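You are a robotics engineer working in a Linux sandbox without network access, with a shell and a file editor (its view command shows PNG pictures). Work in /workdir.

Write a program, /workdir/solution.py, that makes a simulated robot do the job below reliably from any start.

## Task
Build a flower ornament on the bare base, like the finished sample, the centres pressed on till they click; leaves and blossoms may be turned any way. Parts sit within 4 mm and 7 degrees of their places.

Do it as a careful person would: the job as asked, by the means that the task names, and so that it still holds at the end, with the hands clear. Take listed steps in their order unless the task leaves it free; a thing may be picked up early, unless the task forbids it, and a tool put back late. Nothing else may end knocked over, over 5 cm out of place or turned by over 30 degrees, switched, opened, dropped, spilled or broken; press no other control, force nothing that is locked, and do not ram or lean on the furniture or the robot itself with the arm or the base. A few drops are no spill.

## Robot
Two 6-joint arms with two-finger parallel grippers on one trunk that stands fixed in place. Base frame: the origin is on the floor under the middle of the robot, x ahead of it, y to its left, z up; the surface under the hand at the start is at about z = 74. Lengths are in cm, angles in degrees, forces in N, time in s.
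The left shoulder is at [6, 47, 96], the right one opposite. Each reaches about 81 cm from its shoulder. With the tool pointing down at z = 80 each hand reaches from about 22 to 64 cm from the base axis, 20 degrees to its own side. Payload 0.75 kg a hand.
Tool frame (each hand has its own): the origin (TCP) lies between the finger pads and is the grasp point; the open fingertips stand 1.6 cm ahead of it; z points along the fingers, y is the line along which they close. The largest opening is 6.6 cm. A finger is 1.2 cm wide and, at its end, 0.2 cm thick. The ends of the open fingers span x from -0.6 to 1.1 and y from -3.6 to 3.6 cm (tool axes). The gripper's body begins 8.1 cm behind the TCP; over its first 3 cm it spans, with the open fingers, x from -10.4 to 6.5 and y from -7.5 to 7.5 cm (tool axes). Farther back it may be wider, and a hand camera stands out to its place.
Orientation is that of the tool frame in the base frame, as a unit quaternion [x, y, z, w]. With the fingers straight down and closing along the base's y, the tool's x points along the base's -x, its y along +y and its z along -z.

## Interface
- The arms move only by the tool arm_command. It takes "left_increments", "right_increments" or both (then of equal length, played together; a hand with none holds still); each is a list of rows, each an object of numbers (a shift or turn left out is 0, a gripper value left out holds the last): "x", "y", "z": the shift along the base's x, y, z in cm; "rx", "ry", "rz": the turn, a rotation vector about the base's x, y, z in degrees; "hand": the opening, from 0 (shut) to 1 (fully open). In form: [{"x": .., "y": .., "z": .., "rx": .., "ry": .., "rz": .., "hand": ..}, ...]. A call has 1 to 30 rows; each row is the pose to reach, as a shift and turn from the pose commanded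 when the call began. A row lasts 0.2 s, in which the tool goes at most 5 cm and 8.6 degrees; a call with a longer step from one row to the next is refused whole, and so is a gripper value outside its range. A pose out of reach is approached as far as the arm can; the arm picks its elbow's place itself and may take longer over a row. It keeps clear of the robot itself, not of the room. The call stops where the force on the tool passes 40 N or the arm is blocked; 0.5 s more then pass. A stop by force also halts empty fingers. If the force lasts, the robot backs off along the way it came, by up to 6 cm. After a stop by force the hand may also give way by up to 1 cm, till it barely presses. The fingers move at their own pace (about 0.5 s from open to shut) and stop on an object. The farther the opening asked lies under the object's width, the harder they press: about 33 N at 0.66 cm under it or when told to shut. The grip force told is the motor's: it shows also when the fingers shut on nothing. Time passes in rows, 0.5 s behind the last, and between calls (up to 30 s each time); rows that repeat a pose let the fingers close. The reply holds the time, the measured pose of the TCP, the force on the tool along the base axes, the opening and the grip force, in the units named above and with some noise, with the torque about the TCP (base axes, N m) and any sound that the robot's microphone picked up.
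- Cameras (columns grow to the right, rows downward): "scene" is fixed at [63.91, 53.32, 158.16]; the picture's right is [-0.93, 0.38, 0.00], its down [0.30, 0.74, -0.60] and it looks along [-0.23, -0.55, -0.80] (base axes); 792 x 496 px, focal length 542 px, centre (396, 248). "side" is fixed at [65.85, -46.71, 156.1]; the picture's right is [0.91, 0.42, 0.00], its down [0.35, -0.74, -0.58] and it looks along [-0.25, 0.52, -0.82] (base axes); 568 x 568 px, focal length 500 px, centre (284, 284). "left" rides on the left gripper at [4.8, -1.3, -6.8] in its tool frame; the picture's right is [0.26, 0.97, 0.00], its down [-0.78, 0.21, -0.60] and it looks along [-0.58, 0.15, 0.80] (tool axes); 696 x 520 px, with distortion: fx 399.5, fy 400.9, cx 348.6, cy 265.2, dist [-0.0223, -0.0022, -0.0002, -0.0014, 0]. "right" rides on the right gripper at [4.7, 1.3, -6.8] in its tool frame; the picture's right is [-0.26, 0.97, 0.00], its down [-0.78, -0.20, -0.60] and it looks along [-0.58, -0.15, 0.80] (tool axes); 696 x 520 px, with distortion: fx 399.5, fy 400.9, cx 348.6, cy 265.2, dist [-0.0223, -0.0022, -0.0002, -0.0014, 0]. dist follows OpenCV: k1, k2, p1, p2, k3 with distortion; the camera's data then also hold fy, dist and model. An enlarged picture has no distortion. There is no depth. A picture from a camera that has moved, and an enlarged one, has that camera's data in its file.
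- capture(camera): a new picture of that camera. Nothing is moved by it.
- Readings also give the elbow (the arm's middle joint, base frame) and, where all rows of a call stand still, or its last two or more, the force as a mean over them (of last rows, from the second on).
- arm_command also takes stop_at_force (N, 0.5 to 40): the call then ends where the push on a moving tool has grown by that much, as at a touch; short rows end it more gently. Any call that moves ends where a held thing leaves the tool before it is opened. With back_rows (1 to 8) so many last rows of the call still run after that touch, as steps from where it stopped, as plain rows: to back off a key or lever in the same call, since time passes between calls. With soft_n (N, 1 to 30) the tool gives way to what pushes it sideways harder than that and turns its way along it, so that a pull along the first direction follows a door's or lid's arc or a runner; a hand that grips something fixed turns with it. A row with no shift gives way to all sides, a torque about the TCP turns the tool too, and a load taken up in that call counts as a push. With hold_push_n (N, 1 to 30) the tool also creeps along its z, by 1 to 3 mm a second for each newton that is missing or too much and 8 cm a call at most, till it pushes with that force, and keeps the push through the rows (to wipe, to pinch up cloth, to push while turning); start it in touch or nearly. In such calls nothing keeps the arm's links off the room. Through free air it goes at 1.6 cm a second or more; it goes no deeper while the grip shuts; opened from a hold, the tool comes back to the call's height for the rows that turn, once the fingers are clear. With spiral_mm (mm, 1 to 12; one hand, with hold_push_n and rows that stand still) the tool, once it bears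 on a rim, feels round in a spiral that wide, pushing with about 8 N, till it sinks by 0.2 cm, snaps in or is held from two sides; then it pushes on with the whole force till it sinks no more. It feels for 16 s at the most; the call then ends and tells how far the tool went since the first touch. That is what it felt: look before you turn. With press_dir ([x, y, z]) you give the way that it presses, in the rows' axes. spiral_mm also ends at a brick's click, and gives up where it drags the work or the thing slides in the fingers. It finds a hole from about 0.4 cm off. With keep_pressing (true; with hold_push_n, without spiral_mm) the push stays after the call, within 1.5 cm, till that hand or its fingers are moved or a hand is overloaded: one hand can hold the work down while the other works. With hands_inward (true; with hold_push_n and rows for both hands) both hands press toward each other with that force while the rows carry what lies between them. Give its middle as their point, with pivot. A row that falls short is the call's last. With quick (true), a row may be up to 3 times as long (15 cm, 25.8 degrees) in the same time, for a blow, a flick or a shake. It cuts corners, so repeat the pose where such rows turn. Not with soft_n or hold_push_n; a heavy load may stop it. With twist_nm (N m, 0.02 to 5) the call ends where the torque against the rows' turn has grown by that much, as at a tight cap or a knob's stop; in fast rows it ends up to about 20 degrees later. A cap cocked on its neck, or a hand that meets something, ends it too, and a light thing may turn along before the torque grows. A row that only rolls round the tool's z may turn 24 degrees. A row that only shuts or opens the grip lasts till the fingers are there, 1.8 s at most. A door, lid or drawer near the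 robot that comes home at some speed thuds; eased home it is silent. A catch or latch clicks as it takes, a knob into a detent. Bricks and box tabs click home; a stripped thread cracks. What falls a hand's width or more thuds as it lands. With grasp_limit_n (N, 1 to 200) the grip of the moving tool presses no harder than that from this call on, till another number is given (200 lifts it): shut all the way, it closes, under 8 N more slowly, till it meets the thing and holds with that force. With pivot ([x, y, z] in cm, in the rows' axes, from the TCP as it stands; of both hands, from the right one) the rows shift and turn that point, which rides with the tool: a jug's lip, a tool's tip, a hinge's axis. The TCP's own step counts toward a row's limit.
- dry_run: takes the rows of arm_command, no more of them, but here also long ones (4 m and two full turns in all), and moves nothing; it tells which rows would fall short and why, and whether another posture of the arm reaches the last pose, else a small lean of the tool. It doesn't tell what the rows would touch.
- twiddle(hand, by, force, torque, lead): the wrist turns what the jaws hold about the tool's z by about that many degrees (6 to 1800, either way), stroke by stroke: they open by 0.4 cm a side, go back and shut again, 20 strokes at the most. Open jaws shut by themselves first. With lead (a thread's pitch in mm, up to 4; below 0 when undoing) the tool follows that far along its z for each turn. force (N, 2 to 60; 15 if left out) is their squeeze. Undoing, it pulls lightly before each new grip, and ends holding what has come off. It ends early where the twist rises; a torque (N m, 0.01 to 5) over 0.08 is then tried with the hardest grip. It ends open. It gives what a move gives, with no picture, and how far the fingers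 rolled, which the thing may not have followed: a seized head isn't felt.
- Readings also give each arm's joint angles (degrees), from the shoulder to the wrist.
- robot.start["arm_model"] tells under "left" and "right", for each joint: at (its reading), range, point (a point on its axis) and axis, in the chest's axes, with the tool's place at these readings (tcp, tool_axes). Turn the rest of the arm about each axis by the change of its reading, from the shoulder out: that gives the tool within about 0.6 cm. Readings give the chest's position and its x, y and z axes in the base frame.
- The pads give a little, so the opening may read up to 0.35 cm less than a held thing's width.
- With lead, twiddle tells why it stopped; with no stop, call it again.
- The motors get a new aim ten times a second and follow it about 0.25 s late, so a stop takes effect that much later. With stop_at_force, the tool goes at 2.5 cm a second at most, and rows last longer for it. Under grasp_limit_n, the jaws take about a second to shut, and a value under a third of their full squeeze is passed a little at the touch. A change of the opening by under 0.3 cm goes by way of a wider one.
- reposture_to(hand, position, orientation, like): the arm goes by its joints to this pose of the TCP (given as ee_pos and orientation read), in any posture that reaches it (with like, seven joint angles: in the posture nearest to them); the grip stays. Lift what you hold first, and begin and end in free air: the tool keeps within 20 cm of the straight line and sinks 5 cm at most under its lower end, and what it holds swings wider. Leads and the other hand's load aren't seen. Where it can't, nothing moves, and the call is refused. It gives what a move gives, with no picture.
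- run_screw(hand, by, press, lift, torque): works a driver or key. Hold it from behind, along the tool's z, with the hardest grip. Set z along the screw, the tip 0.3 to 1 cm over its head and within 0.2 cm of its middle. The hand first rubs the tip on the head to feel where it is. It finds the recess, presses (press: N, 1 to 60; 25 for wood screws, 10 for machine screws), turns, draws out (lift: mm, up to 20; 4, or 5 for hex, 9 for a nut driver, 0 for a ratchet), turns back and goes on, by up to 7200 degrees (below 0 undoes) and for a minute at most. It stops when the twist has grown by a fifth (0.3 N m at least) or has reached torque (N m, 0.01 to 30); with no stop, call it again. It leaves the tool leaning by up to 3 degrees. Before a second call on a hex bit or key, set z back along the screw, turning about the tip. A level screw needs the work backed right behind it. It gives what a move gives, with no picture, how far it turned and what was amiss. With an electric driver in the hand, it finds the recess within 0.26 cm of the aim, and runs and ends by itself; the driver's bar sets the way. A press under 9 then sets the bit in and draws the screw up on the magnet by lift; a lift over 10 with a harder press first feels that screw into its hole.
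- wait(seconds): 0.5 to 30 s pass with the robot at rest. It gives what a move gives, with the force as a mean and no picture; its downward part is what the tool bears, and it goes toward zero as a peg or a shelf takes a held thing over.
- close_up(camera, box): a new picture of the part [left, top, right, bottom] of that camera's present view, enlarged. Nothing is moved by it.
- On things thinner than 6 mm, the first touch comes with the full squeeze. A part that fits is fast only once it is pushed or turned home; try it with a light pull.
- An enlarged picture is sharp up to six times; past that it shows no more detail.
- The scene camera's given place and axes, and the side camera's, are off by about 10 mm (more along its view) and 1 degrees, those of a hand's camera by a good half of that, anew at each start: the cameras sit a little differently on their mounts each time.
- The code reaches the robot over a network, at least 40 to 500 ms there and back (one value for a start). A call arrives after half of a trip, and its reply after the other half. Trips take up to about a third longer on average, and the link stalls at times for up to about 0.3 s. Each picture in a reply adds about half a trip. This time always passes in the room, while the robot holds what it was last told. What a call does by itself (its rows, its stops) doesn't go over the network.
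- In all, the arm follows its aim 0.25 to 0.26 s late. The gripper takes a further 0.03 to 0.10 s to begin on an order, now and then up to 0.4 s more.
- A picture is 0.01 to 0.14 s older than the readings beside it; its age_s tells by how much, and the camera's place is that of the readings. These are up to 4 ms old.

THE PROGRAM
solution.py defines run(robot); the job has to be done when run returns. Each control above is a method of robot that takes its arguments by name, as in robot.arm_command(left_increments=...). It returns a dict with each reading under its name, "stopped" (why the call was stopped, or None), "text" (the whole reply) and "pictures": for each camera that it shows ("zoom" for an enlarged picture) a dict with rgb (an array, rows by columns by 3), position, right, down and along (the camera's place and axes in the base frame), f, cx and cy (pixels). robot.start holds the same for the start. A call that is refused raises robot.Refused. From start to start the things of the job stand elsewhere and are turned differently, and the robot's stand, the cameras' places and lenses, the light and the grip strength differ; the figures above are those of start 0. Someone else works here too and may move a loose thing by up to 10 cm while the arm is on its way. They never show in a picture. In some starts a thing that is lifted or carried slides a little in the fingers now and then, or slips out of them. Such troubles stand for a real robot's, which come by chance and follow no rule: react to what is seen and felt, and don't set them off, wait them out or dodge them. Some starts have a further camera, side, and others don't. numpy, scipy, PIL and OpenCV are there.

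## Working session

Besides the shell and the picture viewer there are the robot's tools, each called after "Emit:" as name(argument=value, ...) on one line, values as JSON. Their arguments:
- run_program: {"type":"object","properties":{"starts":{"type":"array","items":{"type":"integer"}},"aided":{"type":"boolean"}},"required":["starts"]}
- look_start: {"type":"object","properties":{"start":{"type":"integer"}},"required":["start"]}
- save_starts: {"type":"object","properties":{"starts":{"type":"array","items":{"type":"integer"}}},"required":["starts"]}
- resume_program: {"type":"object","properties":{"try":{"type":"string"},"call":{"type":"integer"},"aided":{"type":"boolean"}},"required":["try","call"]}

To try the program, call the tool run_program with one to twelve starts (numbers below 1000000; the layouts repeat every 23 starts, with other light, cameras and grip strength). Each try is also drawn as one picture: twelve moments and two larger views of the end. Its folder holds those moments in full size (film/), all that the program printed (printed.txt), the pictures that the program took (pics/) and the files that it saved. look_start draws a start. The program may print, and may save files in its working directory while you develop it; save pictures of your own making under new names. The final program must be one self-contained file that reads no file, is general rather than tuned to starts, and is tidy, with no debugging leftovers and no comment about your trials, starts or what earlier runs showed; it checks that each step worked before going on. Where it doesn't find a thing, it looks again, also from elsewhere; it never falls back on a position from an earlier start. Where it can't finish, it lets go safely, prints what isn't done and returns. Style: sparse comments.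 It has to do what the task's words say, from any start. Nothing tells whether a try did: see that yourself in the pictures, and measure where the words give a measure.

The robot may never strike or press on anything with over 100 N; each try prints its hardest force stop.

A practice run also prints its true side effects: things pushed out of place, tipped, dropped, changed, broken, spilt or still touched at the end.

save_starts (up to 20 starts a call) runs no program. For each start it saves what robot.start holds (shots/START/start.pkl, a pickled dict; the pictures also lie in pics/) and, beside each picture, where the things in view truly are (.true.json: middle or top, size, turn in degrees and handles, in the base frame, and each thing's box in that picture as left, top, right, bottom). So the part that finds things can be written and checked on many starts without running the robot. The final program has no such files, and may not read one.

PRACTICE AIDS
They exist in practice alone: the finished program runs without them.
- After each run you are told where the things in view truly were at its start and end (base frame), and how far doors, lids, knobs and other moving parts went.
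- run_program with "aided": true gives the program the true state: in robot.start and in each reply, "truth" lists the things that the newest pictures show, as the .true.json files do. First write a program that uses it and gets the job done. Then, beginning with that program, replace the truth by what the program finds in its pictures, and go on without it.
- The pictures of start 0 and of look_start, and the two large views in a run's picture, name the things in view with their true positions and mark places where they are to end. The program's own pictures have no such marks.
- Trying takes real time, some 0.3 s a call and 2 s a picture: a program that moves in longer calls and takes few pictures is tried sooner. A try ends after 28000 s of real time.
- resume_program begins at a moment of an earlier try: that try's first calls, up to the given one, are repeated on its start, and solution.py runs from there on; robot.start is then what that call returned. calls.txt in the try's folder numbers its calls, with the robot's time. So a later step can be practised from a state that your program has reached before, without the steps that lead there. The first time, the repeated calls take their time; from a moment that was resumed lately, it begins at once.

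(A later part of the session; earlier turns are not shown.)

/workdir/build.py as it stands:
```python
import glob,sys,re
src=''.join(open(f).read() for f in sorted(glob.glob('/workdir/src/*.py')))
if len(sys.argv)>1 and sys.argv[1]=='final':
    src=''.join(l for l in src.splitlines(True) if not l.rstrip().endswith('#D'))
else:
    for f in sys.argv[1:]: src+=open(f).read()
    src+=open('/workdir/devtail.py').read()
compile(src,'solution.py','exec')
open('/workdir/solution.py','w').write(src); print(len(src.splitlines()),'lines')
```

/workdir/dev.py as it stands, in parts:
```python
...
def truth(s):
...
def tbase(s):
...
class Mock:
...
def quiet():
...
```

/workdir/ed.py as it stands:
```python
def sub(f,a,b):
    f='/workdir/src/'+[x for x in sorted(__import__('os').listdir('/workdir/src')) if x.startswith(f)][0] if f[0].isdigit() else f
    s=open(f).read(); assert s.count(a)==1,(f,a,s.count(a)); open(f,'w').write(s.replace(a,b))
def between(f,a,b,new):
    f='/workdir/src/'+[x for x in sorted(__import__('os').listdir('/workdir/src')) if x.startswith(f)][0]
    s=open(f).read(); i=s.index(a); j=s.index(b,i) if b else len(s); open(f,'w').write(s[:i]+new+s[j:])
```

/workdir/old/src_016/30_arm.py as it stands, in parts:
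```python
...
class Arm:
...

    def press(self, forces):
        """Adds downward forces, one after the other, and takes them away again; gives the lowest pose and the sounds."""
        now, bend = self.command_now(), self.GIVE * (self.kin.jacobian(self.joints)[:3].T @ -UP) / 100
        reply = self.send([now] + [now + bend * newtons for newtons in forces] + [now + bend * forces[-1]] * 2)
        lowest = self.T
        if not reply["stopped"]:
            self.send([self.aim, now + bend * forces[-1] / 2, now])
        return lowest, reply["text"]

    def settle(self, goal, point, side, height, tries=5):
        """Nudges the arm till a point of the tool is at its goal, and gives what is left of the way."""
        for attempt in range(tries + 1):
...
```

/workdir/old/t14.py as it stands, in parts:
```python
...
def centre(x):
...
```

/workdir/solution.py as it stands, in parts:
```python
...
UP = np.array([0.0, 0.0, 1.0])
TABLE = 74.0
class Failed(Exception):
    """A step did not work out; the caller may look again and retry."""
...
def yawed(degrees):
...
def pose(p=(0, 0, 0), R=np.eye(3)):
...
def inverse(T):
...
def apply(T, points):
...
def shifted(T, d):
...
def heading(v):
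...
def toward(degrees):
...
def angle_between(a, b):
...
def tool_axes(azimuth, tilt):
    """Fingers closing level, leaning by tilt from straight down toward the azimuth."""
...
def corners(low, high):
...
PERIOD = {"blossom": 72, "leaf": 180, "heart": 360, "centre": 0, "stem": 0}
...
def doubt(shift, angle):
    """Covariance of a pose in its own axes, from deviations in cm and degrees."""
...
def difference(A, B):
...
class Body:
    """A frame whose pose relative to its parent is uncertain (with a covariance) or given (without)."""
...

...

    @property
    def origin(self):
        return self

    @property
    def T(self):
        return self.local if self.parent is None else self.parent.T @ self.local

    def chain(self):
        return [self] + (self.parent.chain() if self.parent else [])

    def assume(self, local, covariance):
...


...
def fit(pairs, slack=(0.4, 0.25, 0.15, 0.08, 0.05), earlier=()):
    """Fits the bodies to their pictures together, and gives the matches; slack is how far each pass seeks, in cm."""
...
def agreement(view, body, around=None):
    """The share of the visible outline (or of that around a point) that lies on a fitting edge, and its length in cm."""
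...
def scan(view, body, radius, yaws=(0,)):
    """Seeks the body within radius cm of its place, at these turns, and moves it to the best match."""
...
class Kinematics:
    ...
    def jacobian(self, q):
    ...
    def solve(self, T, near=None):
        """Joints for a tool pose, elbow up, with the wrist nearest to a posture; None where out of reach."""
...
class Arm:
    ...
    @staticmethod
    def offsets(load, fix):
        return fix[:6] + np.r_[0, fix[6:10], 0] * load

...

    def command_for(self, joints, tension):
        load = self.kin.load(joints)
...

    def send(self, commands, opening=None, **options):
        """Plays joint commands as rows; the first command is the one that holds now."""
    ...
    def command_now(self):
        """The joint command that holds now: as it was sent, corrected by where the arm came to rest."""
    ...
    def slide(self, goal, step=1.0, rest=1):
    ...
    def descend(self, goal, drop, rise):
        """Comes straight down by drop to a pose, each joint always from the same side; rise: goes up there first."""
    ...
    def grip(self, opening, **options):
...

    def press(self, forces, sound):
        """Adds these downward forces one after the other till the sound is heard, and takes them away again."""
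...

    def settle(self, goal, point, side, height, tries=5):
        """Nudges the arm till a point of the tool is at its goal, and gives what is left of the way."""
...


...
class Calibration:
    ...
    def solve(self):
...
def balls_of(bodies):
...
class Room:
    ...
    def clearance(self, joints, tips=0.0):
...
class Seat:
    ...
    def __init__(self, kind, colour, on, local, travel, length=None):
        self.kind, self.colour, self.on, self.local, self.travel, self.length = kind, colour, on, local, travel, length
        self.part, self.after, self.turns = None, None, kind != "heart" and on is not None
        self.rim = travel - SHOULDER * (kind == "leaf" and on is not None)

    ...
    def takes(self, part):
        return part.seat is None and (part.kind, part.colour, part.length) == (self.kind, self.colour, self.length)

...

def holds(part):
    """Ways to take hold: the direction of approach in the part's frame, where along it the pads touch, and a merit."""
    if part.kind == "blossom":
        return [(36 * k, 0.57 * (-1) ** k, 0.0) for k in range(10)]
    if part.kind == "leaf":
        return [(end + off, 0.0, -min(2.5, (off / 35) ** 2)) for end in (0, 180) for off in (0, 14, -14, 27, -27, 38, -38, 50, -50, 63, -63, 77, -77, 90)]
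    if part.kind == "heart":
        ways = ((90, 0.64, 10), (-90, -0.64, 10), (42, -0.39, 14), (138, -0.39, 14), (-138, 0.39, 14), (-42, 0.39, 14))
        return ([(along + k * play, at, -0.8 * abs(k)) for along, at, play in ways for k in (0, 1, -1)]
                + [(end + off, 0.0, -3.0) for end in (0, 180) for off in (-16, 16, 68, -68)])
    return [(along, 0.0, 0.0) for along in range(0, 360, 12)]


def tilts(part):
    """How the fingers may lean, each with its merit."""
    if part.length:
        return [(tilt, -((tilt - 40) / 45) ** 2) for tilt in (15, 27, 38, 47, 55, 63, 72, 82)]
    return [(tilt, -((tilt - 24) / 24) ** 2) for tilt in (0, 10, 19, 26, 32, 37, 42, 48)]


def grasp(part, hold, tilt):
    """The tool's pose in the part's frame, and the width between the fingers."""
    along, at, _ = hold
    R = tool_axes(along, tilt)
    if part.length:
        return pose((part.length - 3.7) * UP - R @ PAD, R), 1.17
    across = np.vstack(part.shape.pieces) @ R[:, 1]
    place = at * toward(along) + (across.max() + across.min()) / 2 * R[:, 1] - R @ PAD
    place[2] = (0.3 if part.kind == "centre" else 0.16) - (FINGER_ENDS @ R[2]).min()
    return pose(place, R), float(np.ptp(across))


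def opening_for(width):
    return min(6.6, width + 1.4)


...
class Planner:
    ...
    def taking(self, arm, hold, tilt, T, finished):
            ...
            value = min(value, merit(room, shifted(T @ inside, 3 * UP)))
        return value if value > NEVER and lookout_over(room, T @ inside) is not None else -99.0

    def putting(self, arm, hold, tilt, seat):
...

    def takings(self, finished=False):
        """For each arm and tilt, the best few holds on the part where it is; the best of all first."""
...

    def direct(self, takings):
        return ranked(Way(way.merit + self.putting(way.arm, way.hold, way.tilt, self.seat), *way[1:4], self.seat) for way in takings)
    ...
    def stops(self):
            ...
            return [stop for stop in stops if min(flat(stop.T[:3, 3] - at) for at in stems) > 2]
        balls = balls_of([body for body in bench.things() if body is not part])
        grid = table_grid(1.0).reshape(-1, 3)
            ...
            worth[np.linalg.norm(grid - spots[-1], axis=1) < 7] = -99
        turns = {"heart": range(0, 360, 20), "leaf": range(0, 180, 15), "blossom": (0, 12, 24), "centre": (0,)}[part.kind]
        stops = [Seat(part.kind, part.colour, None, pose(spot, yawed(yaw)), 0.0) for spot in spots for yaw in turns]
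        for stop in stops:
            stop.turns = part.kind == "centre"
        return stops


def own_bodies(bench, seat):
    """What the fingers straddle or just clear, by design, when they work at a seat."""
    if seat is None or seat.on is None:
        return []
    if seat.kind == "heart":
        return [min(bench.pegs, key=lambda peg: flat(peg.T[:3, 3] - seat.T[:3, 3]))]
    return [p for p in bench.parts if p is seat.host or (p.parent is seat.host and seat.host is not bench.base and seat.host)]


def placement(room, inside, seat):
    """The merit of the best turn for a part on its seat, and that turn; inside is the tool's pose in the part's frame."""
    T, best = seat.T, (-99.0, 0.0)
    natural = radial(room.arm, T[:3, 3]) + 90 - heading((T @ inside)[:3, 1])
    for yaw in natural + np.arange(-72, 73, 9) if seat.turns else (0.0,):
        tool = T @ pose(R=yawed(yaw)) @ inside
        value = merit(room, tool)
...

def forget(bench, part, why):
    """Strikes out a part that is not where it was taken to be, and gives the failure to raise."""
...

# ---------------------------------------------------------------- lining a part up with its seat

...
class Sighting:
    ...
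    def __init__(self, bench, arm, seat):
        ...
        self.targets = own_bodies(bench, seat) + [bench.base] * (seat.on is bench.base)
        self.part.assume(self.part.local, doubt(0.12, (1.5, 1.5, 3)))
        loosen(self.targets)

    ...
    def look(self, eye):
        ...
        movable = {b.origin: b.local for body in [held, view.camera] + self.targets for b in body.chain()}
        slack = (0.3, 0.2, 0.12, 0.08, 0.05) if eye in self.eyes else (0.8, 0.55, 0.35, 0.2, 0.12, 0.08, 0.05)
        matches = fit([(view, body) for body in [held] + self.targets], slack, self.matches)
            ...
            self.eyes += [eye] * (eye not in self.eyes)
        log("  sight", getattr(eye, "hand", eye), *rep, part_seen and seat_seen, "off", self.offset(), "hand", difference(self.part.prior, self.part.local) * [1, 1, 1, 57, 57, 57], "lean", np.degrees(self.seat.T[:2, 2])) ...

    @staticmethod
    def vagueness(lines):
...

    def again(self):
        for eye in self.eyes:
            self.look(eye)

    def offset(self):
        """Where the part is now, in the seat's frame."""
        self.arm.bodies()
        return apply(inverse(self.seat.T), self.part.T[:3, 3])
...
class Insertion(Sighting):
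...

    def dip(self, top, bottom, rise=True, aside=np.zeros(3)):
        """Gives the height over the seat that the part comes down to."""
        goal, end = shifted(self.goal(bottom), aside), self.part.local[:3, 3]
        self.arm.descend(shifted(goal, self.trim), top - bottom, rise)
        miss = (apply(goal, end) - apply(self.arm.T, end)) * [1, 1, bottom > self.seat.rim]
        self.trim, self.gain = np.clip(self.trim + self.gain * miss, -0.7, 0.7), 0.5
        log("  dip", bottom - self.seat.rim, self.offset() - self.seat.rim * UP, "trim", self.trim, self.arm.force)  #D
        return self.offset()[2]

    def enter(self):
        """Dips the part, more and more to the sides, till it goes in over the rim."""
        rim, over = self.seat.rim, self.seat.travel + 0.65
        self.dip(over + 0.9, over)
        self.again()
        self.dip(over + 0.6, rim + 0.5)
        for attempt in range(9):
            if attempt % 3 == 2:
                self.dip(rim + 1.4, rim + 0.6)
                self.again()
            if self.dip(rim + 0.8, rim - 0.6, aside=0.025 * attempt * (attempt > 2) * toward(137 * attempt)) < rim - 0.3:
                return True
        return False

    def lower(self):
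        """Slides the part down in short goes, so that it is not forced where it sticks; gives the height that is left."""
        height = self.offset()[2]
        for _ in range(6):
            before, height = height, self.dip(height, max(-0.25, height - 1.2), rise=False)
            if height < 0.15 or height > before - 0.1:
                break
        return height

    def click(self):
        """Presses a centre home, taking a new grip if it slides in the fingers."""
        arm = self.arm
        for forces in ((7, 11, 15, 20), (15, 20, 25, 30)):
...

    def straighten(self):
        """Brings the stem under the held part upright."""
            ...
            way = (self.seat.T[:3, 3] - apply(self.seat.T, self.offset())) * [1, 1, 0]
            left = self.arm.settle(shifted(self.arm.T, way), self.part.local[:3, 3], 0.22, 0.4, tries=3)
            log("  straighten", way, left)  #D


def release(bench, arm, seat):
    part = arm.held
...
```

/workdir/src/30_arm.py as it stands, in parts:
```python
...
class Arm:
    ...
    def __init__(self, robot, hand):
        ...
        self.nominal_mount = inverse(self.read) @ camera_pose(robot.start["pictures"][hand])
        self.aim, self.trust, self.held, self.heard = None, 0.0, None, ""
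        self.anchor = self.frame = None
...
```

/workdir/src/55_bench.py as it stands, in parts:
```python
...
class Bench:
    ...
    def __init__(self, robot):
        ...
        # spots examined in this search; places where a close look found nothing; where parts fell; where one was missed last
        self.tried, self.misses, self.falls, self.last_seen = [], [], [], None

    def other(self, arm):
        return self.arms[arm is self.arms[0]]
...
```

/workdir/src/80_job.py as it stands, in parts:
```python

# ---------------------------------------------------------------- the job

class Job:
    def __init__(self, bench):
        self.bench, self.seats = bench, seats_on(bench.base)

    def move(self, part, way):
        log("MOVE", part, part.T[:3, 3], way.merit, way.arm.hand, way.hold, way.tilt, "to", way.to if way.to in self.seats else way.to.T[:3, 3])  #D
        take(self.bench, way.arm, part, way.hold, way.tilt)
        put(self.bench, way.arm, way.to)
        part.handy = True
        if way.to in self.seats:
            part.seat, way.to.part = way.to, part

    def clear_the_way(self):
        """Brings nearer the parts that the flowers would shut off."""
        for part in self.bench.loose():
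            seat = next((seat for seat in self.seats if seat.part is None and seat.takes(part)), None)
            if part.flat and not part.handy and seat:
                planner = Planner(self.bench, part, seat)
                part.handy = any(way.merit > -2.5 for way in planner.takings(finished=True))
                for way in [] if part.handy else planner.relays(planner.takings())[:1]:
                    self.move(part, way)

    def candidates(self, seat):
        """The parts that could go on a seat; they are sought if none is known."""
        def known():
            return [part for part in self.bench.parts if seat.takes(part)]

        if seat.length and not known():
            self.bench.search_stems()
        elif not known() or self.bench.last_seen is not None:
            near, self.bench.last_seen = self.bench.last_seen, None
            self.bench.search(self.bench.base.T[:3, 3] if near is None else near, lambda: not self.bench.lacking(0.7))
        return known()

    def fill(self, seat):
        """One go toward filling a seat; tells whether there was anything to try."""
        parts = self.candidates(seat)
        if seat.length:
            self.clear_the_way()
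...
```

```bash
cd /workdir && grep -h "inspect" runs/020_*/log.txt | awk '{print $4, $5}' | sort -n | head -5; grep -h "  hold" runs/020_*/log.txt | awk '{print $(NF-1)}' | sort -n | head -8 | tr '\n' ' '; grep -h "  locate" runs/020_*/log.txt | sed 's/.*locate \([a-z]*\) \[[^]]*\]/\1/' | awk '{print $3,$1,$4,$5}' | sort -n | head -24 | tr '\n' ';'
cat > e2.py <<'EOF'
from ed import *
sub('30','''    def command_for(self''','''    @property
    def holding(self):
        return self.held is not None and self.opening > (0.7 if self.held.length else 1.4)

    @property
    def clicked(self):
        """Whether a snap has been heard, and no pop of it coming undone."""
        return self.heard.rfind("snap") > self.heard.rfind("pop")

    def command_for(self''')
between('30','    def press(','    def settle','''    def press(self, forces):
        """Adds these downward forces one after the other till a click is heard, and takes them away again."""
        now, bend = self.command_now(), self.GIVE * (self.kin.jacobian(self.joints)[:3].T @ -UP) / 100
        self.aim = now
        for newtons in forces:
            if not self.clicked:
                self.send([self.aim, (self.aim + now + bend * newtons) / 2] + [now + bend * newtons] * 2)
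                log("  press", newtons, self.T[:3, 3], self.force)  #D
        self.send([self.aim, (self.aim + now) / 2, now - bend, now - bend])

''')
sub('55','''        self.tried, self.misses, self.falls, self.last_seen = [], [], [], None
''','''        self.tried, self.misses, self.falls, self.last_seen = [], [], [], None
        self.failed_holds = collections.Counter()
''')
sub('60','''        self.kind, self.colour, self.on, self.local, self.travel, self.length = kind, colour, on, local, travel, length
        self.part, self.after, self.turns = None, None, kind != "heart" and on is not None
''','''        self.kind, self.colour, self.on, self.local, self.travel, self.length = kind, colour, on, local, travel, length
        self.part, self.after, self.firm, self.turns = None, None, False, kind != "heart" and on is not None
''')
sub('60','(part.kind, part.colour, part.length) == (self.kind','part.sort == (self.kind')
between('60','def holds(part)','def opening_for','''def holds(part):
    """Ways to take hold: the direction of approach in the part's frame, where along it the pads touch, and a merit."""
    if part.kind == "blossom":
        return [(36 * k, 0.57 * (-1) ** k, 0.0) for k in range(10)]
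    if part.kind == "leaf":
        askew = {0: 0.0, 14: -0.15, 27: -0.7, 40: -1.3, 55: -2.2, 70: -2.2, 90: -1.5}
        return sorted({((end + side * off) % 360, 0.0, askew[off]) for end in (0, 180) for side in (1, -1) for off in askew})
    if part.kind == "heart":
        lobes = [(end + 11 * k, 0.64 * np.sign(end), -0.6 * abs(k)) for end in (90, -90) for k in range(-2, 3)]
        flanks = [(along + 14 * k, -0.39 * np.sign(along), -0.8 * abs(k)) for along in (42, 138, -42, -138) for k in (0, 1, -1)]
        return lobes + flanks + [(along, -0.7 * np.sign(along), -2.0) for along in (16, 164, -16, -164)]
    return [(along, 0.0, 0.0) for along in range(0, 360, 12)]


def tilts(part, finely=False):
    """How the fingers may lean against the part's axis, each with its merit."""
    best, span, usual = (40, 45, (15, 27, 38, 47, 55, 63, 72, 82)) if part.length else (24, 24, (0, 10, 19, 26, 32, 37, 42, 48))
    return [(tilt, -min(2.0, ((tilt - best) / span) ** 2)) for tilt in (np.arange(-9, 88, 2) if finely else usual)]


def grasp(part, hold, tilt):
    """The tool's pose in the part's frame, and the width between the fingers."""
    along, at, _ = hold
    R = tool_axes(along, tilt)
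    if part.length:
        return pose((part.length - 3.7) * UP - R @ PAD, R), 1.17
    across = np.vstack(part.shape.pieces) @ R[:, 1]
    at += 0.01 * np.clip(tilt - 5, 0, 30) * (part.kind == "leaf")
    place = at * toward(along) + (across.max() + across.min()) / 2 * R[:, 1] - R @ PAD
    place[2] = {"centre": 0.45, "heart": 0.35, "blossom": 0.25, "leaf": 0.16}[part.kind] - (FINGER_ENDS @ R[2]).min()
    return pose(place, R), float(np.ptp(across))


''')
sub('60','''        return value if value > NEVER and lookout_over(room, T @ inside) is not None else -99.0
''','''        if value < NEVER or lookout_over(room, T @ inside) is None:
            return -99.0
        return value - 1.2 * self.bench.failed_holds[self.part.sort, arm, hold] - 4 * abs((T @ inside)[2, 1])
''')
between('60','    def takings','    def direct','''    def takings(self, finished=False, finely=False):
        """For each arm and tilt, the best few holds on the part where it is; the best of all first."""
        ways = []
        for arm, (tilt, liking) in itertools.product(self.bench.arms, tilts(self.part, finely or self.part.awry)):
            found = [(self.taking(arm, hold, tilt, self.part.T, finished) + hold[2] + liking, hold) for hold in holds(self.part)]
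            ways += [Way(value, arm, hold, tilt, None) for value, hold in sorted(found, reverse=True)[:6 if self.part.kind == "heart" else 1]]
        return ranked(ways) or ([] if finely or finished else self.takings(finely=True))

''')
between('60','        balls = balls_of([body for body in bench.things() if body is not part])','def own_bodies','''        turns = {"heart": range(0, 360, 20), "leaf": range(0, 180, 15), "blossom": (0, 12, 24), "centre": (0,)}[part.kind]
        stops = [Seat(part.kind, part.colour, None, pose(spot, yawed(yaw)), 0.0) for spot in free_spots(bench, part) for yaw in turns]
        for stop in stops:
            stop.turns = part.kind == "centre"
        return stops


def free_spots(bench, part):
    """The roomiest places on the table for a part, handy to both arms."""
    balls = balls_of([body for body in bench.things() if body is not part])
    grid = table_grid(1.0).reshape(-1, 3)
    grid = np.array([p for p in grid if 22 < p[0] < 58 and abs(p[1]) < 25 and bench.floor(p) == TABLE])
    gap = np.array([(np.linalg.norm(balls[:, :2] - spot[:2], axis=1) - balls[:, 3]).min() for spot in grid]) - part.shape.radius
    worth = np.where(gap > min(1, gap.max() - 1), np.minimum(gap, 3.5) - 0.1 * np.linalg.norm((grid[:, :2] - [30, 0]) * [0.7, 1], axis=1), -99)
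    spots = []
    while len(spots) < 6 and worth.max() > NEVER:
        spots.append(grid[np.argmax(worth)])
        worth[np.linalg.norm(grid - spots[-1], axis=1) < 7] = -99
    return spots


''')

between('70','def forget','# ---------------------------------------------------------------- lining','''def forget(bench, part, why, fell=True):
    """Strikes out a part that is not where it was taken to be, and gives the failure to raise."""
    bench.last_seen = part.middle * [1, 1, 0] + TABLE * UP
    bench.parts.remove(part)
    if fell or part.length:
        bench.falls.append((part.sort, bench.last_seen))
    for arm in bench.arms:
        arm.held = None if arm.held is part else arm.held
    return Failed(f"{part} {why}")


def locate(bench, arm, part, radius, earlier=()):
    """Fits a part that is not held to a new picture of the hand camera."""
    view, before = bench.look(arm), part.middle
    if radius:
        scan(view, part, radius, all_turns(part))
    matches = fit([(view, part)], (0.5, 0.3, 0.2, 0.12, 0.08, 0.05), earlier)
    share, length = agreement(view, part)
    log("  locate", part.kind, part.T[:3, 3], heading(part.T[:3, 0]), share, length, likelihood(view, part), "lean", angle_between(part.T[:3, 2], UP), "anchor", difference(arm.anchor.prior, arm.anchor.T)[:3])  #D
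    show("locate", view, [part])  #D
    if share < 0.55 or length < 2 * part.shape.radius ** 0.5 or (part.kind == "centre" and radius and likelihood(view, part) < 0.55):
        bench.misses.append((part.sort, before))
        raise forget(bench, part, "is not where it was taken to be", fell=False)
    view.cache.clear()
    return matches


def unsettle(part, play):
    """Lets the next fit move a held part in the fingers by about so many cm."""
    part.assume(part.local, doubt(play, (15 * play, 15 * play, 40 * play), apply(inverse(part.local), PAD)))


def check_hold(bench, arm):
    """Measures how the held part sits in the fingers, seeking it farther and farther from where it sat."""
    part, before = arm.held, arm.held.local
    if not arm.holding:
        raise forget(bench, part, "is not in the fingers")
    view, found = bench.look(arm), []
    for play, radius in ((0.1, 0), (0.25, 0.75), (0.6, 1.8)):
        part.local = before
        unsettle(part, play)
        if radius:
            scan(view, part, radius, np.arange(-60, 61, 10) * (1 if part.kind == "leaf" else 0.4) if PERIOD[part.kind] else (0,))
        fit([(view, part)], (1.5 * play, play, 0.15, 0.08, 0.05))
        found.append((agreement(view, part)[0] - 0.15 * play, part.local))
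        if found[-1][0] > 0.85:
            break
    share, part.local = max(found, key=lambda pair: pair[0])
    log("  hold", arm.opening, difference(before, part.local) * [1, 1, 1, 57, 57, 57], np.array([f[0] for f in found]))  #D
    show("hold", view, [part])  #D
    if share < 0.4:
        part.local = before
        raise Failed(f"{part} does not sit in the fingers as it should")


def seize(arm, part, inside):
    """Lowers the open fingers round a part and shuts them; inside is the tool's pose in the part's frame."""
    goal, opening = inverse(arm.bias) @ part.T @ inside, arm.opening
    arm.settle(shifted(goal, 1.6 * UP), PAD, 0.3, 1.0, tries=2)
    arm.slide(goal, step=0.4)
    miss = arm.settle(goal, PAD, 0.25, 0.15, tries=2)  #D
    log("  at part", miss)  #D
    if False:  #D
        arm.settle(goal, PAD, 0.25, 0.15, tries=2)
    if part.kind == "leaf":  # its pointed shape shoots out of a hard grip that is askew
        arm.grip(0, 4)
        if not (2.1 < arm.opening < 2.6 or arm.opening > 5.5):
            log("  askew", arm.opening)  #D
            arm.grip(opening)
            arm.slide(shifted(arm.T, 3 * UP))
            raise Failed(f"{part} did not come to rest between the fingers")
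    arm.grip(0, 18 if part.kind == "leaf" else 200)
    local = inverse(arm.bias @ arm.T) @ part.T
    arm.held, part.parent, part.fallen = part, arm.frame, False
    part.local = shifted(local, [0, inverse(inside)[1, 3] - local[1, 3], 0])
    arm.bodies()


def take(bench, arm, part, hold, tilt):
    inside, width = grasp(part, hold, tilt)
    opening, planned = opening_for(width), part.T
    room = bench.room(arm, opening, [part], alone=True)
    lookout = lookout_over(room, planned @ inside)
    bench.make_way(arm, [lookout, arm.kin.solve(planned @ inside)])
    bench.travel(arm, lookout, opening)
    part.unsure(0.8)
    matches = locate(bench, arm, part, 2.5)
    change, joints = difference(planned @ inside, part.T @ inside), arm.kin.solve(part.T @ inside)
    if np.linalg.norm(change * [1, 1, 1, 4, 4, 4]) > 1.8 or joints is None or room.clearance(joints, working=True) < -0.15:
        raise Failed(f"{part} lies otherwise than planned")
    arm.slide(shifted(inverse(arm.bias) @ part.T @ inside, 2.2 * UP), rest=2)
    locate(bench, arm, part, 0, matches)
    bench.failed_holds[part.sort, arm, hold] += 1
    seize(arm, part, inside)
    arm.slide(shifted(arm.T, (4.6 if part.length else 2.5) * UP), step=0.6)
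    check_hold(bench, arm)
    bench.failed_holds[part.sort, arm, hold] -= 1


''')
sub('70','''    miss = arm.settle(goal, PAD, 0.25, 0.15, tries=2)  #D
    log("  at part", miss)  #D
    if False:  #D
        arm.settle(goal, PAD, 0.25, 0.15, tries=2)
''','''    arm.settle(goal, PAD, 0.25, 0.15, tries=2)
    log("  at part", apply(goal, PAD) - apply(arm.T, PAD))  #D
''')
sub('70','''        self.part.assume(self.part.local, doubt(0.12, (1.5, 1.5, 3)))
''','''        unsettle(self.part, 0.1)
''')
sub('70','''slack = (0.3, 0.2, 0.12, 0.08, 0.05) if eye in self.eyes else (0.8, 0.55, 0.35, 0.2, 0.12, 0.08, 0.05)''',
 '''slack = (0.8, 0.5, 0.32, 0.2, 0.12, 0.08, 0.05)[eye in self.eyes:]''')
sub('70','''"lean", np.degrees(self.seat.T[:2, 2]))  #D
''','''"lean", np.degrees(self.seat.T[:2, 2]))  #D
        return part_seen and seat_seen
''')
between('70','    def again(self)','    def offset','''    def again(self):
        """Looks once more from the same places, for the part may have shifted in the fingers; tells whether it was seen."""
        self.matches = [m for m in self.matches if m["body"].origin is not self.part]
        unsettle(self.part, 0.12)
        return any([self.look(eye) for eye in self.eyes])

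''')
between('70','    def dip(self','    def straighten','''    def dip(self, top, bottom, rise=True, aside=np.zeros(3)):
        """Gives the height over the seat that the part comes down to."""
        goal, end = shifted(self.goal(bottom), aside), self.part.local[:3, 3]
        self.arm.descend(shifted(goal, self.trim), top - bottom, rise)
        if not self.arm.holding:
            raise Failed(f"{self.part} has slipped out")
        if bottom > self.seat.rim:
            miss = apply(goal, end) - apply(self.arm.T, end)
            self.trim, self.gain = np.clip(self.trim + self.gain * miss, -0.7, 0.7), 0.55
        log("  dip", bottom - self.seat.rim, self.offset() - self.seat.rim * UP, "trim", self.trim, self.arm.force)  #D
        return self.offset()[2]

    def enter(self):
        """Dips the part, more and more to the sides, till it goes in over the rim; it hovers to be looked at before each dip."""
        rim = self.seat.rim
        self.dip(self.seat.travel + 1.55, self.seat.travel + 0.65)
        for attempt in range(7):
            if not self.again():
                return False
            self.dip(rim + 1.25 if attempt else self.seat.travel + 1.25, rim + 0.5)
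            if self.dip(rim + 0.8, rim - 0.5, aside=0.025 * attempt * (attempt > 1) * toward(137 * attempt)) < rim - 0.28:
                return True
            self.dip(rim + 1.4, rim + 0.6)
        return False

    def lower(self):
        """Slides the part down in short goes, so that it is not forced where it sticks; gives the height that is left."""
        height = self.offset()[2]
        for _ in range(6):
            before, height = height, self.dip(height, max(-0.25, height - 1.2), rise=False)
            if height < 0.15 or height > before - 0.1:
                break
        return height

''')
between('70','def release',None,'''    def run(self):
        """Tells whether the part is on its seat or, having slipped out over it, may be."""
        self.arm.heard = ""
        try:
            self.gather()
            if not self.enter() or self.lower() > self.seat.rim - 0.4:
                return False
            if self.seat.kind == "centre":
                self.arm.press((7, 11))
            self.straighten()
            return True
        except Failed as error:
            log("FAILED in insertion", error)  #D
            print(f"Trying again: {error}.")
            self.arm.grip(0, None)
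            return not self.arm.holding


def release(arm, host, local, lift):
    """Opens the fingers and draws them up; the part stays at this pose on its host."""
    part = arm.held
    arm.grip(opening_for(arm.opening + 0.1))
    arm.held, part.parent, part.local, part.score = None, host, local, 1.0
    arm.slide(shifted(arm.T, lift * UP), step=0.6)


def inspect(bench, eyes, part, seat, least):
    """How far over its seat a part sits that has been let go; least is how well it has to show there."""
    bodies, seated, views = list(dict.fromkeys([part] + own_bodies(bench, seat))), part.local, []
    frame = apply(seat.T, corners(np.array([-4, -4, -5]), np.array([4, 4, 2 + (part.length or 0)])))
    for some in (eyes, [name for name in bench.fixed if name not in eyes]):
        part.local = seated
        loosen(bodies)
        part.assume(seated, doubt((0.05, 0.05, 0.3), (2, 2, 6)))
        views += [bench.look(eye, frame) for eye in some]
        for view in views:
            view.camera = view.camera if view.camera.parent else Body(view.camera.T, doubt(0.3, 0.05))
        fit([(view, body) for view in views for body in bodies + [bench.base] * (seat.on is bench.base)], (0.5, 0.3, 0.2, 0.12, 0.08, 0.05))
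        (share, length), height = mean_agreement(views, part), difference(seated, part.local)[2]
        log("  inspect", share, length, height, "lean", np.degrees(part.T[:2, 2]), np.degrees(seat.T[:2, 2]), np.ravel([agreement(view, part) for view in views]))  #D
        if share > 0.6 and length > 3 and height < 0.25:
            break
    for view in views: show("inspect", view, bodies)  #D
    if share < least and length > 3:
        raise forget(bench, part, "did not stay on its seat")
    return height


def push_home(arm, centre):
    """Presses on the top of a centre with shut fingertips."""
    arm.grip(0)
    R = arm.T[:3, :3]
    tip = FINGER_ENDS[np.argmin(FINGER_ENDS @ R[2])]
    goal = pose(apply(inverse(arm.bias) @ centre.T, 2 * centre.shape.middle) - R @ tip, R)
    miss = arm.settle(shifted(goal, 0.7 * UP), tip, 0.12, 0.3)
    log("  push", miss)  #D
    arm.slide(shifted(goal, -0.1 * UP), step=0.3)
    arm.press((5, 9, 14, 20))
    arm.slide(shifted(arm.T, 2 * UP), step=0.6)


def hover(bench, arm, seat):
    """Carries the held part over a seat; gives the turn at which it is to go on."""
    part = arm.held
    room = bench.room(arm, opening_for(arm.opening), [part] + own_bodies(bench, seat), alone=True)
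    value, yaw = placement(room, inverse(part.local), seat)
    if value < NEVER:
        raise Failed(f"{part} can't be put on as it is held")
    seated = seat.T @ pose(R=yawed(yaw)) @ inverse(part.local)
    above = arm.kin.solve(shifted(seated, (seat.travel + 1.6) * UP))
    bench.make_way(arm, [above, arm.kin.solve(seated)])
    bench.travel(arm, above)
    check_hold(bench, arm)
    return yaw


def put(bench, arm, seat):
    """Puts the held part on a seat and lets go; tells whether it is fast there."""
    part = arm.held
    for _ in range(4):
        yaw = hover(bench, arm, seat)
        if seat.on is None:
            arm.descend(seat.T @ pose(-0.2 * UP, yawed(yaw)) @ inverse(part.local), 1.8, rise=False)
            arm.bodies()
            release(arm, None, on_table(part.T), 2.5)
            return False
        insertion = Insertion(bench, arm, seat, yaw)
        if insertion.run():
            slipped, inside, eyes = not arm.holding, inverse(part.local), list(dict.fromkeys([arm] + insertion.eyes[-1:]))
            release(arm, seat.host, seat.local @ pose(R=yawed(yaw)), seat.travel + 2)
            height = inspect(bench, eyes, part, seat, 0.5 if slipped else 0.3)
            for _ in range(3):
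                if seat.kind == "centre" and not arm.clicked:
                    push_home(arm, part)
                    height = inspect(bench, eyes, part, seat, 0.3)
            if seat.kind == "centre" or height < 0.35:
                part.local = shifted(part.local, -height * UP)
                return seat.kind != "centre" or arm.clicked
            arm.grip(max(arm.opening, opening_for(2 * part.shape.radius) * slipped))
            seize(arm, part, inside)
        arm.slide(insertion.goal(seat.travel + 1.6), step=0.6)
    raise Failed(f"{part} did not go on")


def put_down(bench, arm):
    """Lays the held part on a free spot of the table, as flat as the hand allows, and leaves it to be found anew."""
    part, options = arm.held, []
    room = bench.room(arm, opening_for(arm.opening), [part], alone=True)
    for spot, side, tilt in itertools.product(free_spots(bench, part), (0, -40, 40), range(-40, 56, 4)):
        T = resting(part.shape, spot, tool_axes(radial(arm, spot) + side, tilt) @ part.local[:3, :3])
        tool = T @ inverse(part.local)
        value = min(merit(room, shifted(tool, up * UP)) for up in (0.2, 2.5))
        if value > NEVER:
            options.append((value - 8 * apply(T, part.shape.middle)[2], tool))
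    if not options:
        raise Failed(f"there is no place to put {part} down")
    tool = max(options, key=lambda option: option[0])[1]
    bench.travel(arm, arm.kin.solve(shifted(tool, 2.5 * UP)))
    arm.descend(tool, 2.5, rise=False)
    arm.bodies()
    release(arm, None, part.T, 3)
    forget(bench, part, "was put down")
''')
sub('70','''            log("  straighten", way, left)  #D


''','''            log("  straighten", way, left)  #D

''')
sub('70','''            left = self.arm.settle(shifted(self.arm.T, way), self.part.local[:3, 3], 0.22, 0.4, tries=3)
            log("  straighten", way, left)  #D''','''            self.arm.settle(shifted(self.arm.T, way), self.part.local[:3, 3], 0.25, 0.4, tries=2)
            log("  straighten", way)  #D''')
sub('70','''    miss = arm.settle(shifted(goal, 0.7 * UP), tip, 0.12, 0.3)
    log("  push", miss)  #D''','''    arm.settle(shifted(goal, 0.7 * UP), tip, 0.12, 0.3)
    log("  push", apply(goal, tip) - apply(arm.T, tip))  #D''')
sub('70','self.arm.grip(0, None)','self.arm.rest()')
sub('30','''    def press(self''','''    def rest(self):
        self.send([self.command_now()] * 2)

    def press(self''')

open('/workdir/src/80_job.py','w').write('''

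# ---------------------------------------------------------------- the job

class Job:
    def __init__(self, bench):
        self.bench, self.seats = bench, seats_on(bench.base)
        self.troubles = (Failed, ValueError, bench.robot.Refused)

    def move(self, part, way):
        log("MOVE", part, part.T[:3, 3], way.merit, way.arm.hand, way.hold, way.tilt, "to", way.to if way.to in self.seats else way.to.T[:3, 3])  #D
        take(self.bench, way.arm, part, way.hold, way.tilt)
        way.to.firm = put(self.bench, way.arm, way.to)
        part.handy = True
        if way.to in self.seats:
            part.seat, way.to.part = way.to, part

    def clear_the_way(self):
        """Brings nearer the parts that the flowers would shut off."""
        for part in self.bench.loose():
            seat = next((seat for seat in self.seats if seat.part is None and seat.takes(part)), None)
            if seat and not part.length and not part.handy:
                planner = Planner(self.bench, part, seat)
                part.handy = not part.awry and any(way.merit > -2.5 for way in planner.takings(finished=True))
                for way in [] if part.handy else planner.relays(planner.takings())[:1]:
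                    self.move(part, way)

    def candidates(self, seat):
        """The parts that could go on a seat; the table is searched if none is known, or if a part has just gone missing."""
        bench = self.bench
        if bench.last_seen is not None or not any(seat.takes(part) for part in bench.parts):
            near, bench.last_seen = bench.last_seen, None
            bench.search(bench.base.T[:3, 3] if near is None else near, bench.complete)
        return [part for part in bench.parts if seat.takes(part)]

    def fill(self, seat):
        """One go toward filling a seat; tells whether there was anything to try."""
        parts = self.candidates(seat)
        if seat.length:
            self.clear_the_way()
        options = [(way, part) for part in parts for way in Planner(self.bench, part, seat).ways()[:1]]
        if options:
            way, part = max(options, key=lambda option: option[0].merit + 3 * option[1].fallen)
            self.move(part, way)
        else: log("NO WAY", seat, [p.T[:3, 3] for p in parts])  #D
        return bool(options)

    def order(self):
        """Hearts first, then any stem that needs an empty hole to change hands in, then the flowers from short to tall."""
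        def rank(seat):
            planners = [Planner(self.bench, part, seat) for part in self.bench.parts if seat.length and seat.takes(part)]
            return 0 if seat.kind == "heart" else 1 if any(not planner.direct(planner.takings()) for planner in planners) else 2

        return sorted(self.seats, key=rank)

    def recover(self):
        """After a failure: frees the hands, and makes sure of the base if a part could not be put on."""
        bench = self.bench
        for arm in [arm for arm in bench.arms if arm.held]:
            arm.rest()
            arm.bodies()
            if arm.holding:
                put_down(bench, arm)
                bench.park(arm)
                bench.check_base()
            else:
                forget(bench, arm.held, "has slipped out")

    def build(self):
        for seat in self.order() * 3:
            for _ in range(6):
                if seat.part or (seat.after and not seat.after.part):
                    break
                try:
                    self.recover()
                    if not self.fill(seat):
                        break
                except self.troubles as error:
                    log("FAILED", error if isinstance(error, Failed) else traceback.format_exc())  #D
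                    print(f"Trying again: {error}.")
        self.recover()


def run(robot):
    bench, job = Bench(robot), None
    try:
        bench.survey()
        for p in bench.parts: log("part", p, p.T[:2, 3], heading(p.T[:3, 0]), p.score)  #D
        job = Job(bench)
        job.build()
    except (Failed, robot.Refused) as error:
        print(f"Gave up: {error}.")
    for arm in bench.arms:
        try:
            bench.park(arm)
        except (Failed, robot.Refused) as error:
            print(f"The {arm.hand} arm stays where it is: {error}.")
    left = [str(seat) for seat in job.seats if not seat.firm] if job else ["the whole ornament"]
    print("Not done: " + ", ".join(left) + "." if left else "The ornament is finished.")
''')
EOF
python3 e2.py && python3 build.py && grep -n "STEMS\|\.flat\|sockets\|foreign\|lying_at" src/*.py; python3 -m pyflakes solution.py 2>&1 | head
```

```text
0.57 3.97
0.60 13.16
0.64 10.64
0.65 17.48
0.71 17.63
0.44 0.46 0.46 0.50 0.54 0.54 0.56 0.58 0.00 centre 6.60 0.00;0.00 leaf 0.00 0.00;0.00 leaf 12.44 0.00;0.00 leaf 14.31 0.00;0.00 leaf 14.64 0.00;0.00 stem 13.22 0.00;0.32 centre 6.38 0.02;0.35 centre 6.48 0.06;0.36 centre 6.41 0.00;0.36 centre 6.42 0.00;0.38 centre 6.34 0.03;0.38 centre 6.39 0.01;0.40 centre 6.40 0.00;0.40 centre 6.45 0.35;0.40 centre 6.46 0.37;0.42 centre 6.33 0.00;0.42 centre 6.43 0.00;0.43 centre 6.39 0.00;0.43 centre 6.44 0.00;0.43 centre 6.46 0.00;0.44 centre 6.34 0.00;0.47 centre 6.39 0.18;0.47 centre 6.45 0.13;0.47 centre 6.47 0.14;2438 lines
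src/20_vision.py:184:    for k in np.flatnonzero(close.any(1)):
src/20_vision.py:185:        (T, shape), near = others[k], np.flatnonzero(close[k])
python3.13: No module named pyflakes
```

```bash
cd /workdir && cat > e3.py <<'EOF'
from ed import *
sub('70','''            arm.grip(max(arm.opening, opening_for(2 * part.shape.radius) * slipped))
''','')
sub('70','''    arm.grip(opening_for(arm.opening + 0.1))
    arm.held, part.parent''','''    arm.grip(opening_for(max(arm.opening, arm.width) + 0.1))
    arm.held, part.parent''')
sub('70','''    arm.held, part.parent, part.fallen = part, arm.frame, False
''','''    arm.held, arm.width, part.parent, part.fallen = part, arm.opening, arm.frame, False
''')
sub('30','self.aim, self.trust, self.held, self.heard = None, 0.0, None, ""','self.aim, self.trust, self.held, self.width, self.heard = None, 0.0, None, 0.0, ""')
EOF
python3 e3.py; cat > t3.py <<'EOF'
from dev import *
import time,os
def fake(s):
    b=Bench(Mock(s)); b.set_base(tbase(s)); n={'shortest':9.6,'short':11.6,'tall':13.6,'tallest':15.6}
    for a in b.arms:
        q=rest_posture(a); a.q=q; a.read=a.kin.forward(q)
    for t in truth(s):
        w=t['name'].split(); T=pose(t['centre'][:2]+[74],yawed(t['yaw']))
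        if 'stem' in w: b.parts.append(Part('stem','green',n[w[0]],shifted(T,FOOT*UP)))
        for k in ('blossom','leaf','heart','centre'):
            if k in w and t['centre'][2]<76: b.parts.append(Part(k,{'leaf':'green','centre':'yellow'}.get(k,w[0]),None,T))
    b.place_rack([p for p in b.parts if p.length])
    p=b.lenses['scene']; v=View(p,Body(camera_pose(p)),b.gain['scene'])
    G=[max((G,G@pose(R=yawed(180))),key=lambda G:bloom(v,G)) for G in slab_guesses(v)]; G=[g for g in G if g[0,3]>62 and abs(g[1,3])<30]
    if G: b.sample=ornament(G[0])
    d='runs/013_start%d/survey.pkl'%s
    if os.path.exists(d):
        for k,c,l,T,sc in pickle.load(open(d,'rb'))['parts']:
            if k=='centre' and sc>0.55 and T[1,3]>-15 and not b.rivals((k,c,None),T[:3,3]): b.parts.append(Part(k,c,None,T))
    return b
EOF
cat > t13.py <<'EOF'
from t3 import *
import dev
dev.quiet()
class FakeJob(Job):
    def move(self,part,way):
        pl=Planner(self.bench,part,way.to); ins,w=pl.grasp(way.hold,way.tilt); yaw=placement(pl.room(way.arm,w,way.to),ins,way.to)[1]
        self.out.append('%s%s%d@%d:%.1f%s'%(part.kind[0],way.arm.hand[0].upper(),way.tilt,way.hold[0],way.merit,'' if way.to in self.seats else '>'))
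        part.parent=way.to.host; part.local=way.to.local@pose(R=yawed(yaw)); part.handy=True
        if way.to in self.seats: part.seat,way.to.part=way.to,part
    def candidates(self,seat):
        P=[p for p in self.bench.parts if seat.takes(p)]
        if not P:
            p=Part(seat.kind,seat.colour,seat.length,seat.local); p.parent=seat.host; p.seat=seat; seat.part=p; self.bench.parts.append(p)
        return P
if __name__=='__main__':
  for s in map(int,sys.argv[1:]):
    b=fake(s); t=time.time(); j=FakeJob(b); j.troubles=(); j.out=[]; j.build()
    print(s,'%.0fs'%(time.time()-t),' '.join(o for o in j.out if '>' in o or float(o.split(':')[1].rstrip('>'))<-2.5),'LEFT',[(str(p),p.T[:2,3].round().tolist()) for p in b.parts if p.seat is None and any(x.part is None and x.takes(p) and (x.after is None or x.after.part) for x in j.seats)],flush=True)
EOF
rm t7.py; nproc; time (seq 0 22 | xargs -P 6 -n 1 python3 t13.py 2>&1 | sort -n)
```

```text
2
Still running in the background as job /tmp/bash_jobs.1000/65ae59f646e2 (pid 6177).
```

```bash
cat /tmp/bash_jobs.1000/65ae59f646e2/stdout /tmp/bash_jobs.1000/65ae59f646e2/stderr | cut -c1-260
```

```text
2
0 178s lL32@346:-3.2> LEFT []
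1 120s lL32@140:-3.8> LEFT []
2 212s lR32@346:-2.5> cL26@12:-2.2> LEFT []
3 229s cL26@0:-2.2> cL48@252:-2.9 LEFT []
4 129s bR42@36:-4.0> cL19@132:-2.2> LEFT []
5 173s hR42@138:-3.4> sL38@348:-3.0> cL19@288:-2.2> LEFT []
6 189s bR26@0:-2.2> cL32@348:-2.9> cL32@24:-3.3> LEFT []
7 306s lR37@270:-5.0> cL26@0:-2.2> lL19@180:-2.3> cL32@324:-2.5> LEFT []
8 166s hR32@-152:-2.7 bR32@108:-3.2> cL26@216:-2.2> LEFT []
9 221s cL37@336:-3.9> cL19@264:-2.3> LEFT []
10 118s lL42@27:-3.2> LEFT []
11 180s hR19@-42:-2.6> lL42@70:-4.5> cL26@132:-2.3> sR63@156:-3.0 cL26@312:-2.2> LEFT []
12 75s hR37@-42:-2.7 LEFT []
13 116s bR32@144:-2.4> cL26@96:-2.2> lL37@166:-2.6> LEFT []
14 73s  LEFT []
15 138s hL26@-90:-2.8 hR37@-101:-3.0> LEFT []
16 128s hR32@79:-3.4> lL32@0:-3.3> LEFT []
17 100s hL32@-16:-4.3> LEFT []
18 114s lL32@0:-3.2> LEFT []
19 123s cL26@72:-2.2> lL26@14:-2.4> LEFT []
20 105s lL10@0:-3.4> lR48@305:-4.9> LEFT []
21 67s lL37@220:-4.4> lR32@90:-3.9> LEFT [('the red heart', [63.0, -2.0])]
22 48s hR37@42:-2.9> lR32@40:-3.5> cR48@96:-3.4> LEFT []

real	10m6.306s
user	19m45.859s
sys	0m8.201s
```

```bash
cd /workdir && cat > t14.py <<'EOF'
from t3 import *
import dev
dev.quiet()
b=fake(21); p=[p for p in b.parts if p.sort[:2]==('heart','red')][0]
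print(p.T[:3,3],heading(p.T[:3,0]),b.base.T[:3,3],heading(b.base.T[:3,0]), b.sample[0].T[:3,3] if b.sample else None)
pl=Planner(b,p,None); out=[]
for arm in b.arms:
  for hold in holds(p):
    for tilt in np.arange(25,55,1):
        ins,w=pl.grasp(hold,tilt); room=pl.room(arm,w); q=arm.kin.solve(p.T@ins)
        if q is None: continue
        q2=arm.kin.solve(shifted(p.T@ins,3*UP))
        out.append((room.clearance(q,True),arm.hand,hold[0],tilt,ease(arm.kin,q),ease(arm.kin,q2),np.degrees(q).round(1),lookout_over(room,p.T@ins) is not None))
for o in sorted([o for o in out if o[4]>-50],key=lambda o:-o[0])[:6]: print(o)
print()
for o in sorted([o for o in out if o[0]>0.1],key=lambda o:o[6][1])[:8]: print(o)
print(np.degrees(b.arms[0].kin.limits))
EOF
python3 t14.py
```

```text
[63.1 -2.3 74. ] 104.0 [51.3 -0.5 74. ] -90.0 [81.  -1.5 74. ]
(0.15975216051480676, 'right', -68, np.int64(40), np.float64(-1.0551827602768291), np.float64(-0.9455481465544002), array([38.8, 69.3, 39.1, -3.4, 31.6,  5. ]), True)
(0.049466262985413234, 'right', -68, np.int64(41), np.float64(-0.8691932151293064), np.float64(-0.7688485129336053), array([38.8, 68.6, 41.2, -3.8, 29.3,  5.4]), True)
(-0.11618403256699716, 'right', -79, np.int64(42), np.float64(-1.0131838735186183), np.float64(-0.8915022769527087), array([ 41.4,  69.6,  39.6, -21. ,  31.7,  30.4]), True)
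(-0.11618403256701137, 'right', -68, np.int64(42), np.float64(-0.7142716578063174), np.float64(-0.6220701603282099), array([38.8, 67.9, 43.1, -4.1, 27.1,  5.8]), True)
(-0.28301737608646826, 'right', -79, np.int64(43), np.float64(-0.8474153967285747), np.float64(-0.7352403275508776), array([ 41.5,  68.9,  41.4, -22.9,  29.8,  32.3]), True)
(-0.2830173760864825, 'right', -68, np.int64(43), np.float64(-0.5844582494709447), np.float64(-0.4996459759027434), array([38.8, 67.3, 44.8, -4.6, 25. ,  6.2]), True)

(0.15975216051480676, 'right', -68, np.int64(40), np.float64(-1.0551827602768291), np.float64(-0.9455481465544002), array([38.8, 69.3, 39.1, -3.4, 31.6,  5. ]), True)
(0.16406920584582416, 'right', -68, np.int64(39), -99.0, np.float64(-1.1599441212421395), array([38.8, 70.2, 36.9, -3.1, 34. ,  4.7]), True)
(0.21388305188607992, 'right', -79, np.int64(40), -99.0, np.float64(-1.3051346659178846), array([ 41.2,  71.2,  35.3, -17.8,  35.9,  27.2]), True)
(0.18404083442722172, 'right', -68, np.int64(38), -99.0, np.float64(-1.4235207269003978), array([38.8, 71.2, 34.4, -2.9, 36.5,  4.5]), True)
(0.34536244487595413, 'right', -79, np.int64(39), -99.0, np.float64(-1.5834674210547894), array([ 41.1,  72.2,  32.8, -16.4,  38.3,  25.7]), True)
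(0.21705962556118022, 'right', -68, np.int64(37), -99.0, np.float64(-1.7546166610880194), array([38.7, 72.4, 31.5, -2.6, 39.1,  4.2]), True)
(0.4185046510669054, 'right', -79, np.int64(38), -99.0, -99.0, array([ 41.1,  73.4,  29.9, -15.1,  40.8,  24.4]), True)
(0.2592680412870597, 'right', -68, np.int64(36), -99.0, -99.0, array([38.7, 73.9, 28.1, -2.4, 42.1,  4. ]), True)
[[-175.  175.]
 [-104.   70.]
 [   2.  178.]
 [-175.  175.]
 [-105.  126.]
 [-175.  175.]]
```

View /workdir/shots/21/pics/000_scene.png

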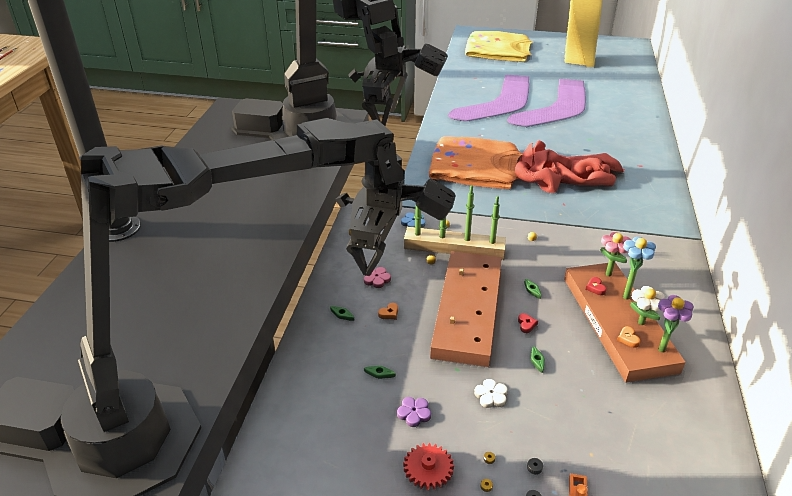

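```bash
cd /workdir && cat > e4.py <<'EOF'
from ed import *
sub('60','''    place[2] = {"centre": 0.45, "heart": 0.35, "blossom": 0.25, "leaf": 0.16}[part.kind] - (FINGER_ENDS @ R[2]).min()
''','''    low, high = {"centre": (0.45, 0.5), "heart": (0.35, 0.58), "blossom": (0.25, 0.45), "leaf": (0.16, 0.26)}[part.kind]
    place[2] = np.interp(tilt, (33, 41), (low, high)) - (FINGER_ENDS @ R[2]).min()
''')
sub('60','''(np.arange(-9, 88, 2) if finely else usual)]''','''(range(-8, 86, 4 if part.awry else 1) if finely else usual)]''')
sub('60','''        return ranked(ways) or ([] if finely or finished else self.takings(finely=True))''','''        return ranked(ways) or ([] if finely or finished or self.part.awry else self.takings(finely=True))''')
EOF
python3 e4.py; python3 t14.py | head -5; python3 t13.py 21; python3 build.py
```

```text
[63.1 -2.3 74. ] 104.0 [51.3 -0.5 74. ] -90.0 [81.  -1.5 74. ]
(0.18172216916242287, 'right', -68, np.int64(40), np.float64(-1.0439429418517865), np.float64(-0.9422744011212258), array([38.8, 69.1, 39.3, -3.4, 31.7,  5. ]), True)
(0.1671184558147609, 'right', -68, np.int64(41), np.float64(-0.8577281183889923), np.float64(-0.76518439520289), array([38.8, 68.3, 41.3, -3.7, 29.5,  5.4]), True)
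(0.1138159674329926, 'right', -68, np.int64(42), np.float64(-0.7039265168323744), np.float64(-0.6184854286096806), array([38.8, 67.6, 43.2, -4.1, 27.3,  5.7]), True)
(0.11381596743296418, 'right', -79, np.int64(42), np.float64(-0.9995067180072335), np.float64(-0.8867795924569288), array([ 41.4,  69.3,  39.7, -20.9,  31.9,  30.3]), True)
21 44s hR42@-79:-5.2> lL37@220:-4.3> lR32@90:-3.9> LEFT []
2438 lines
```

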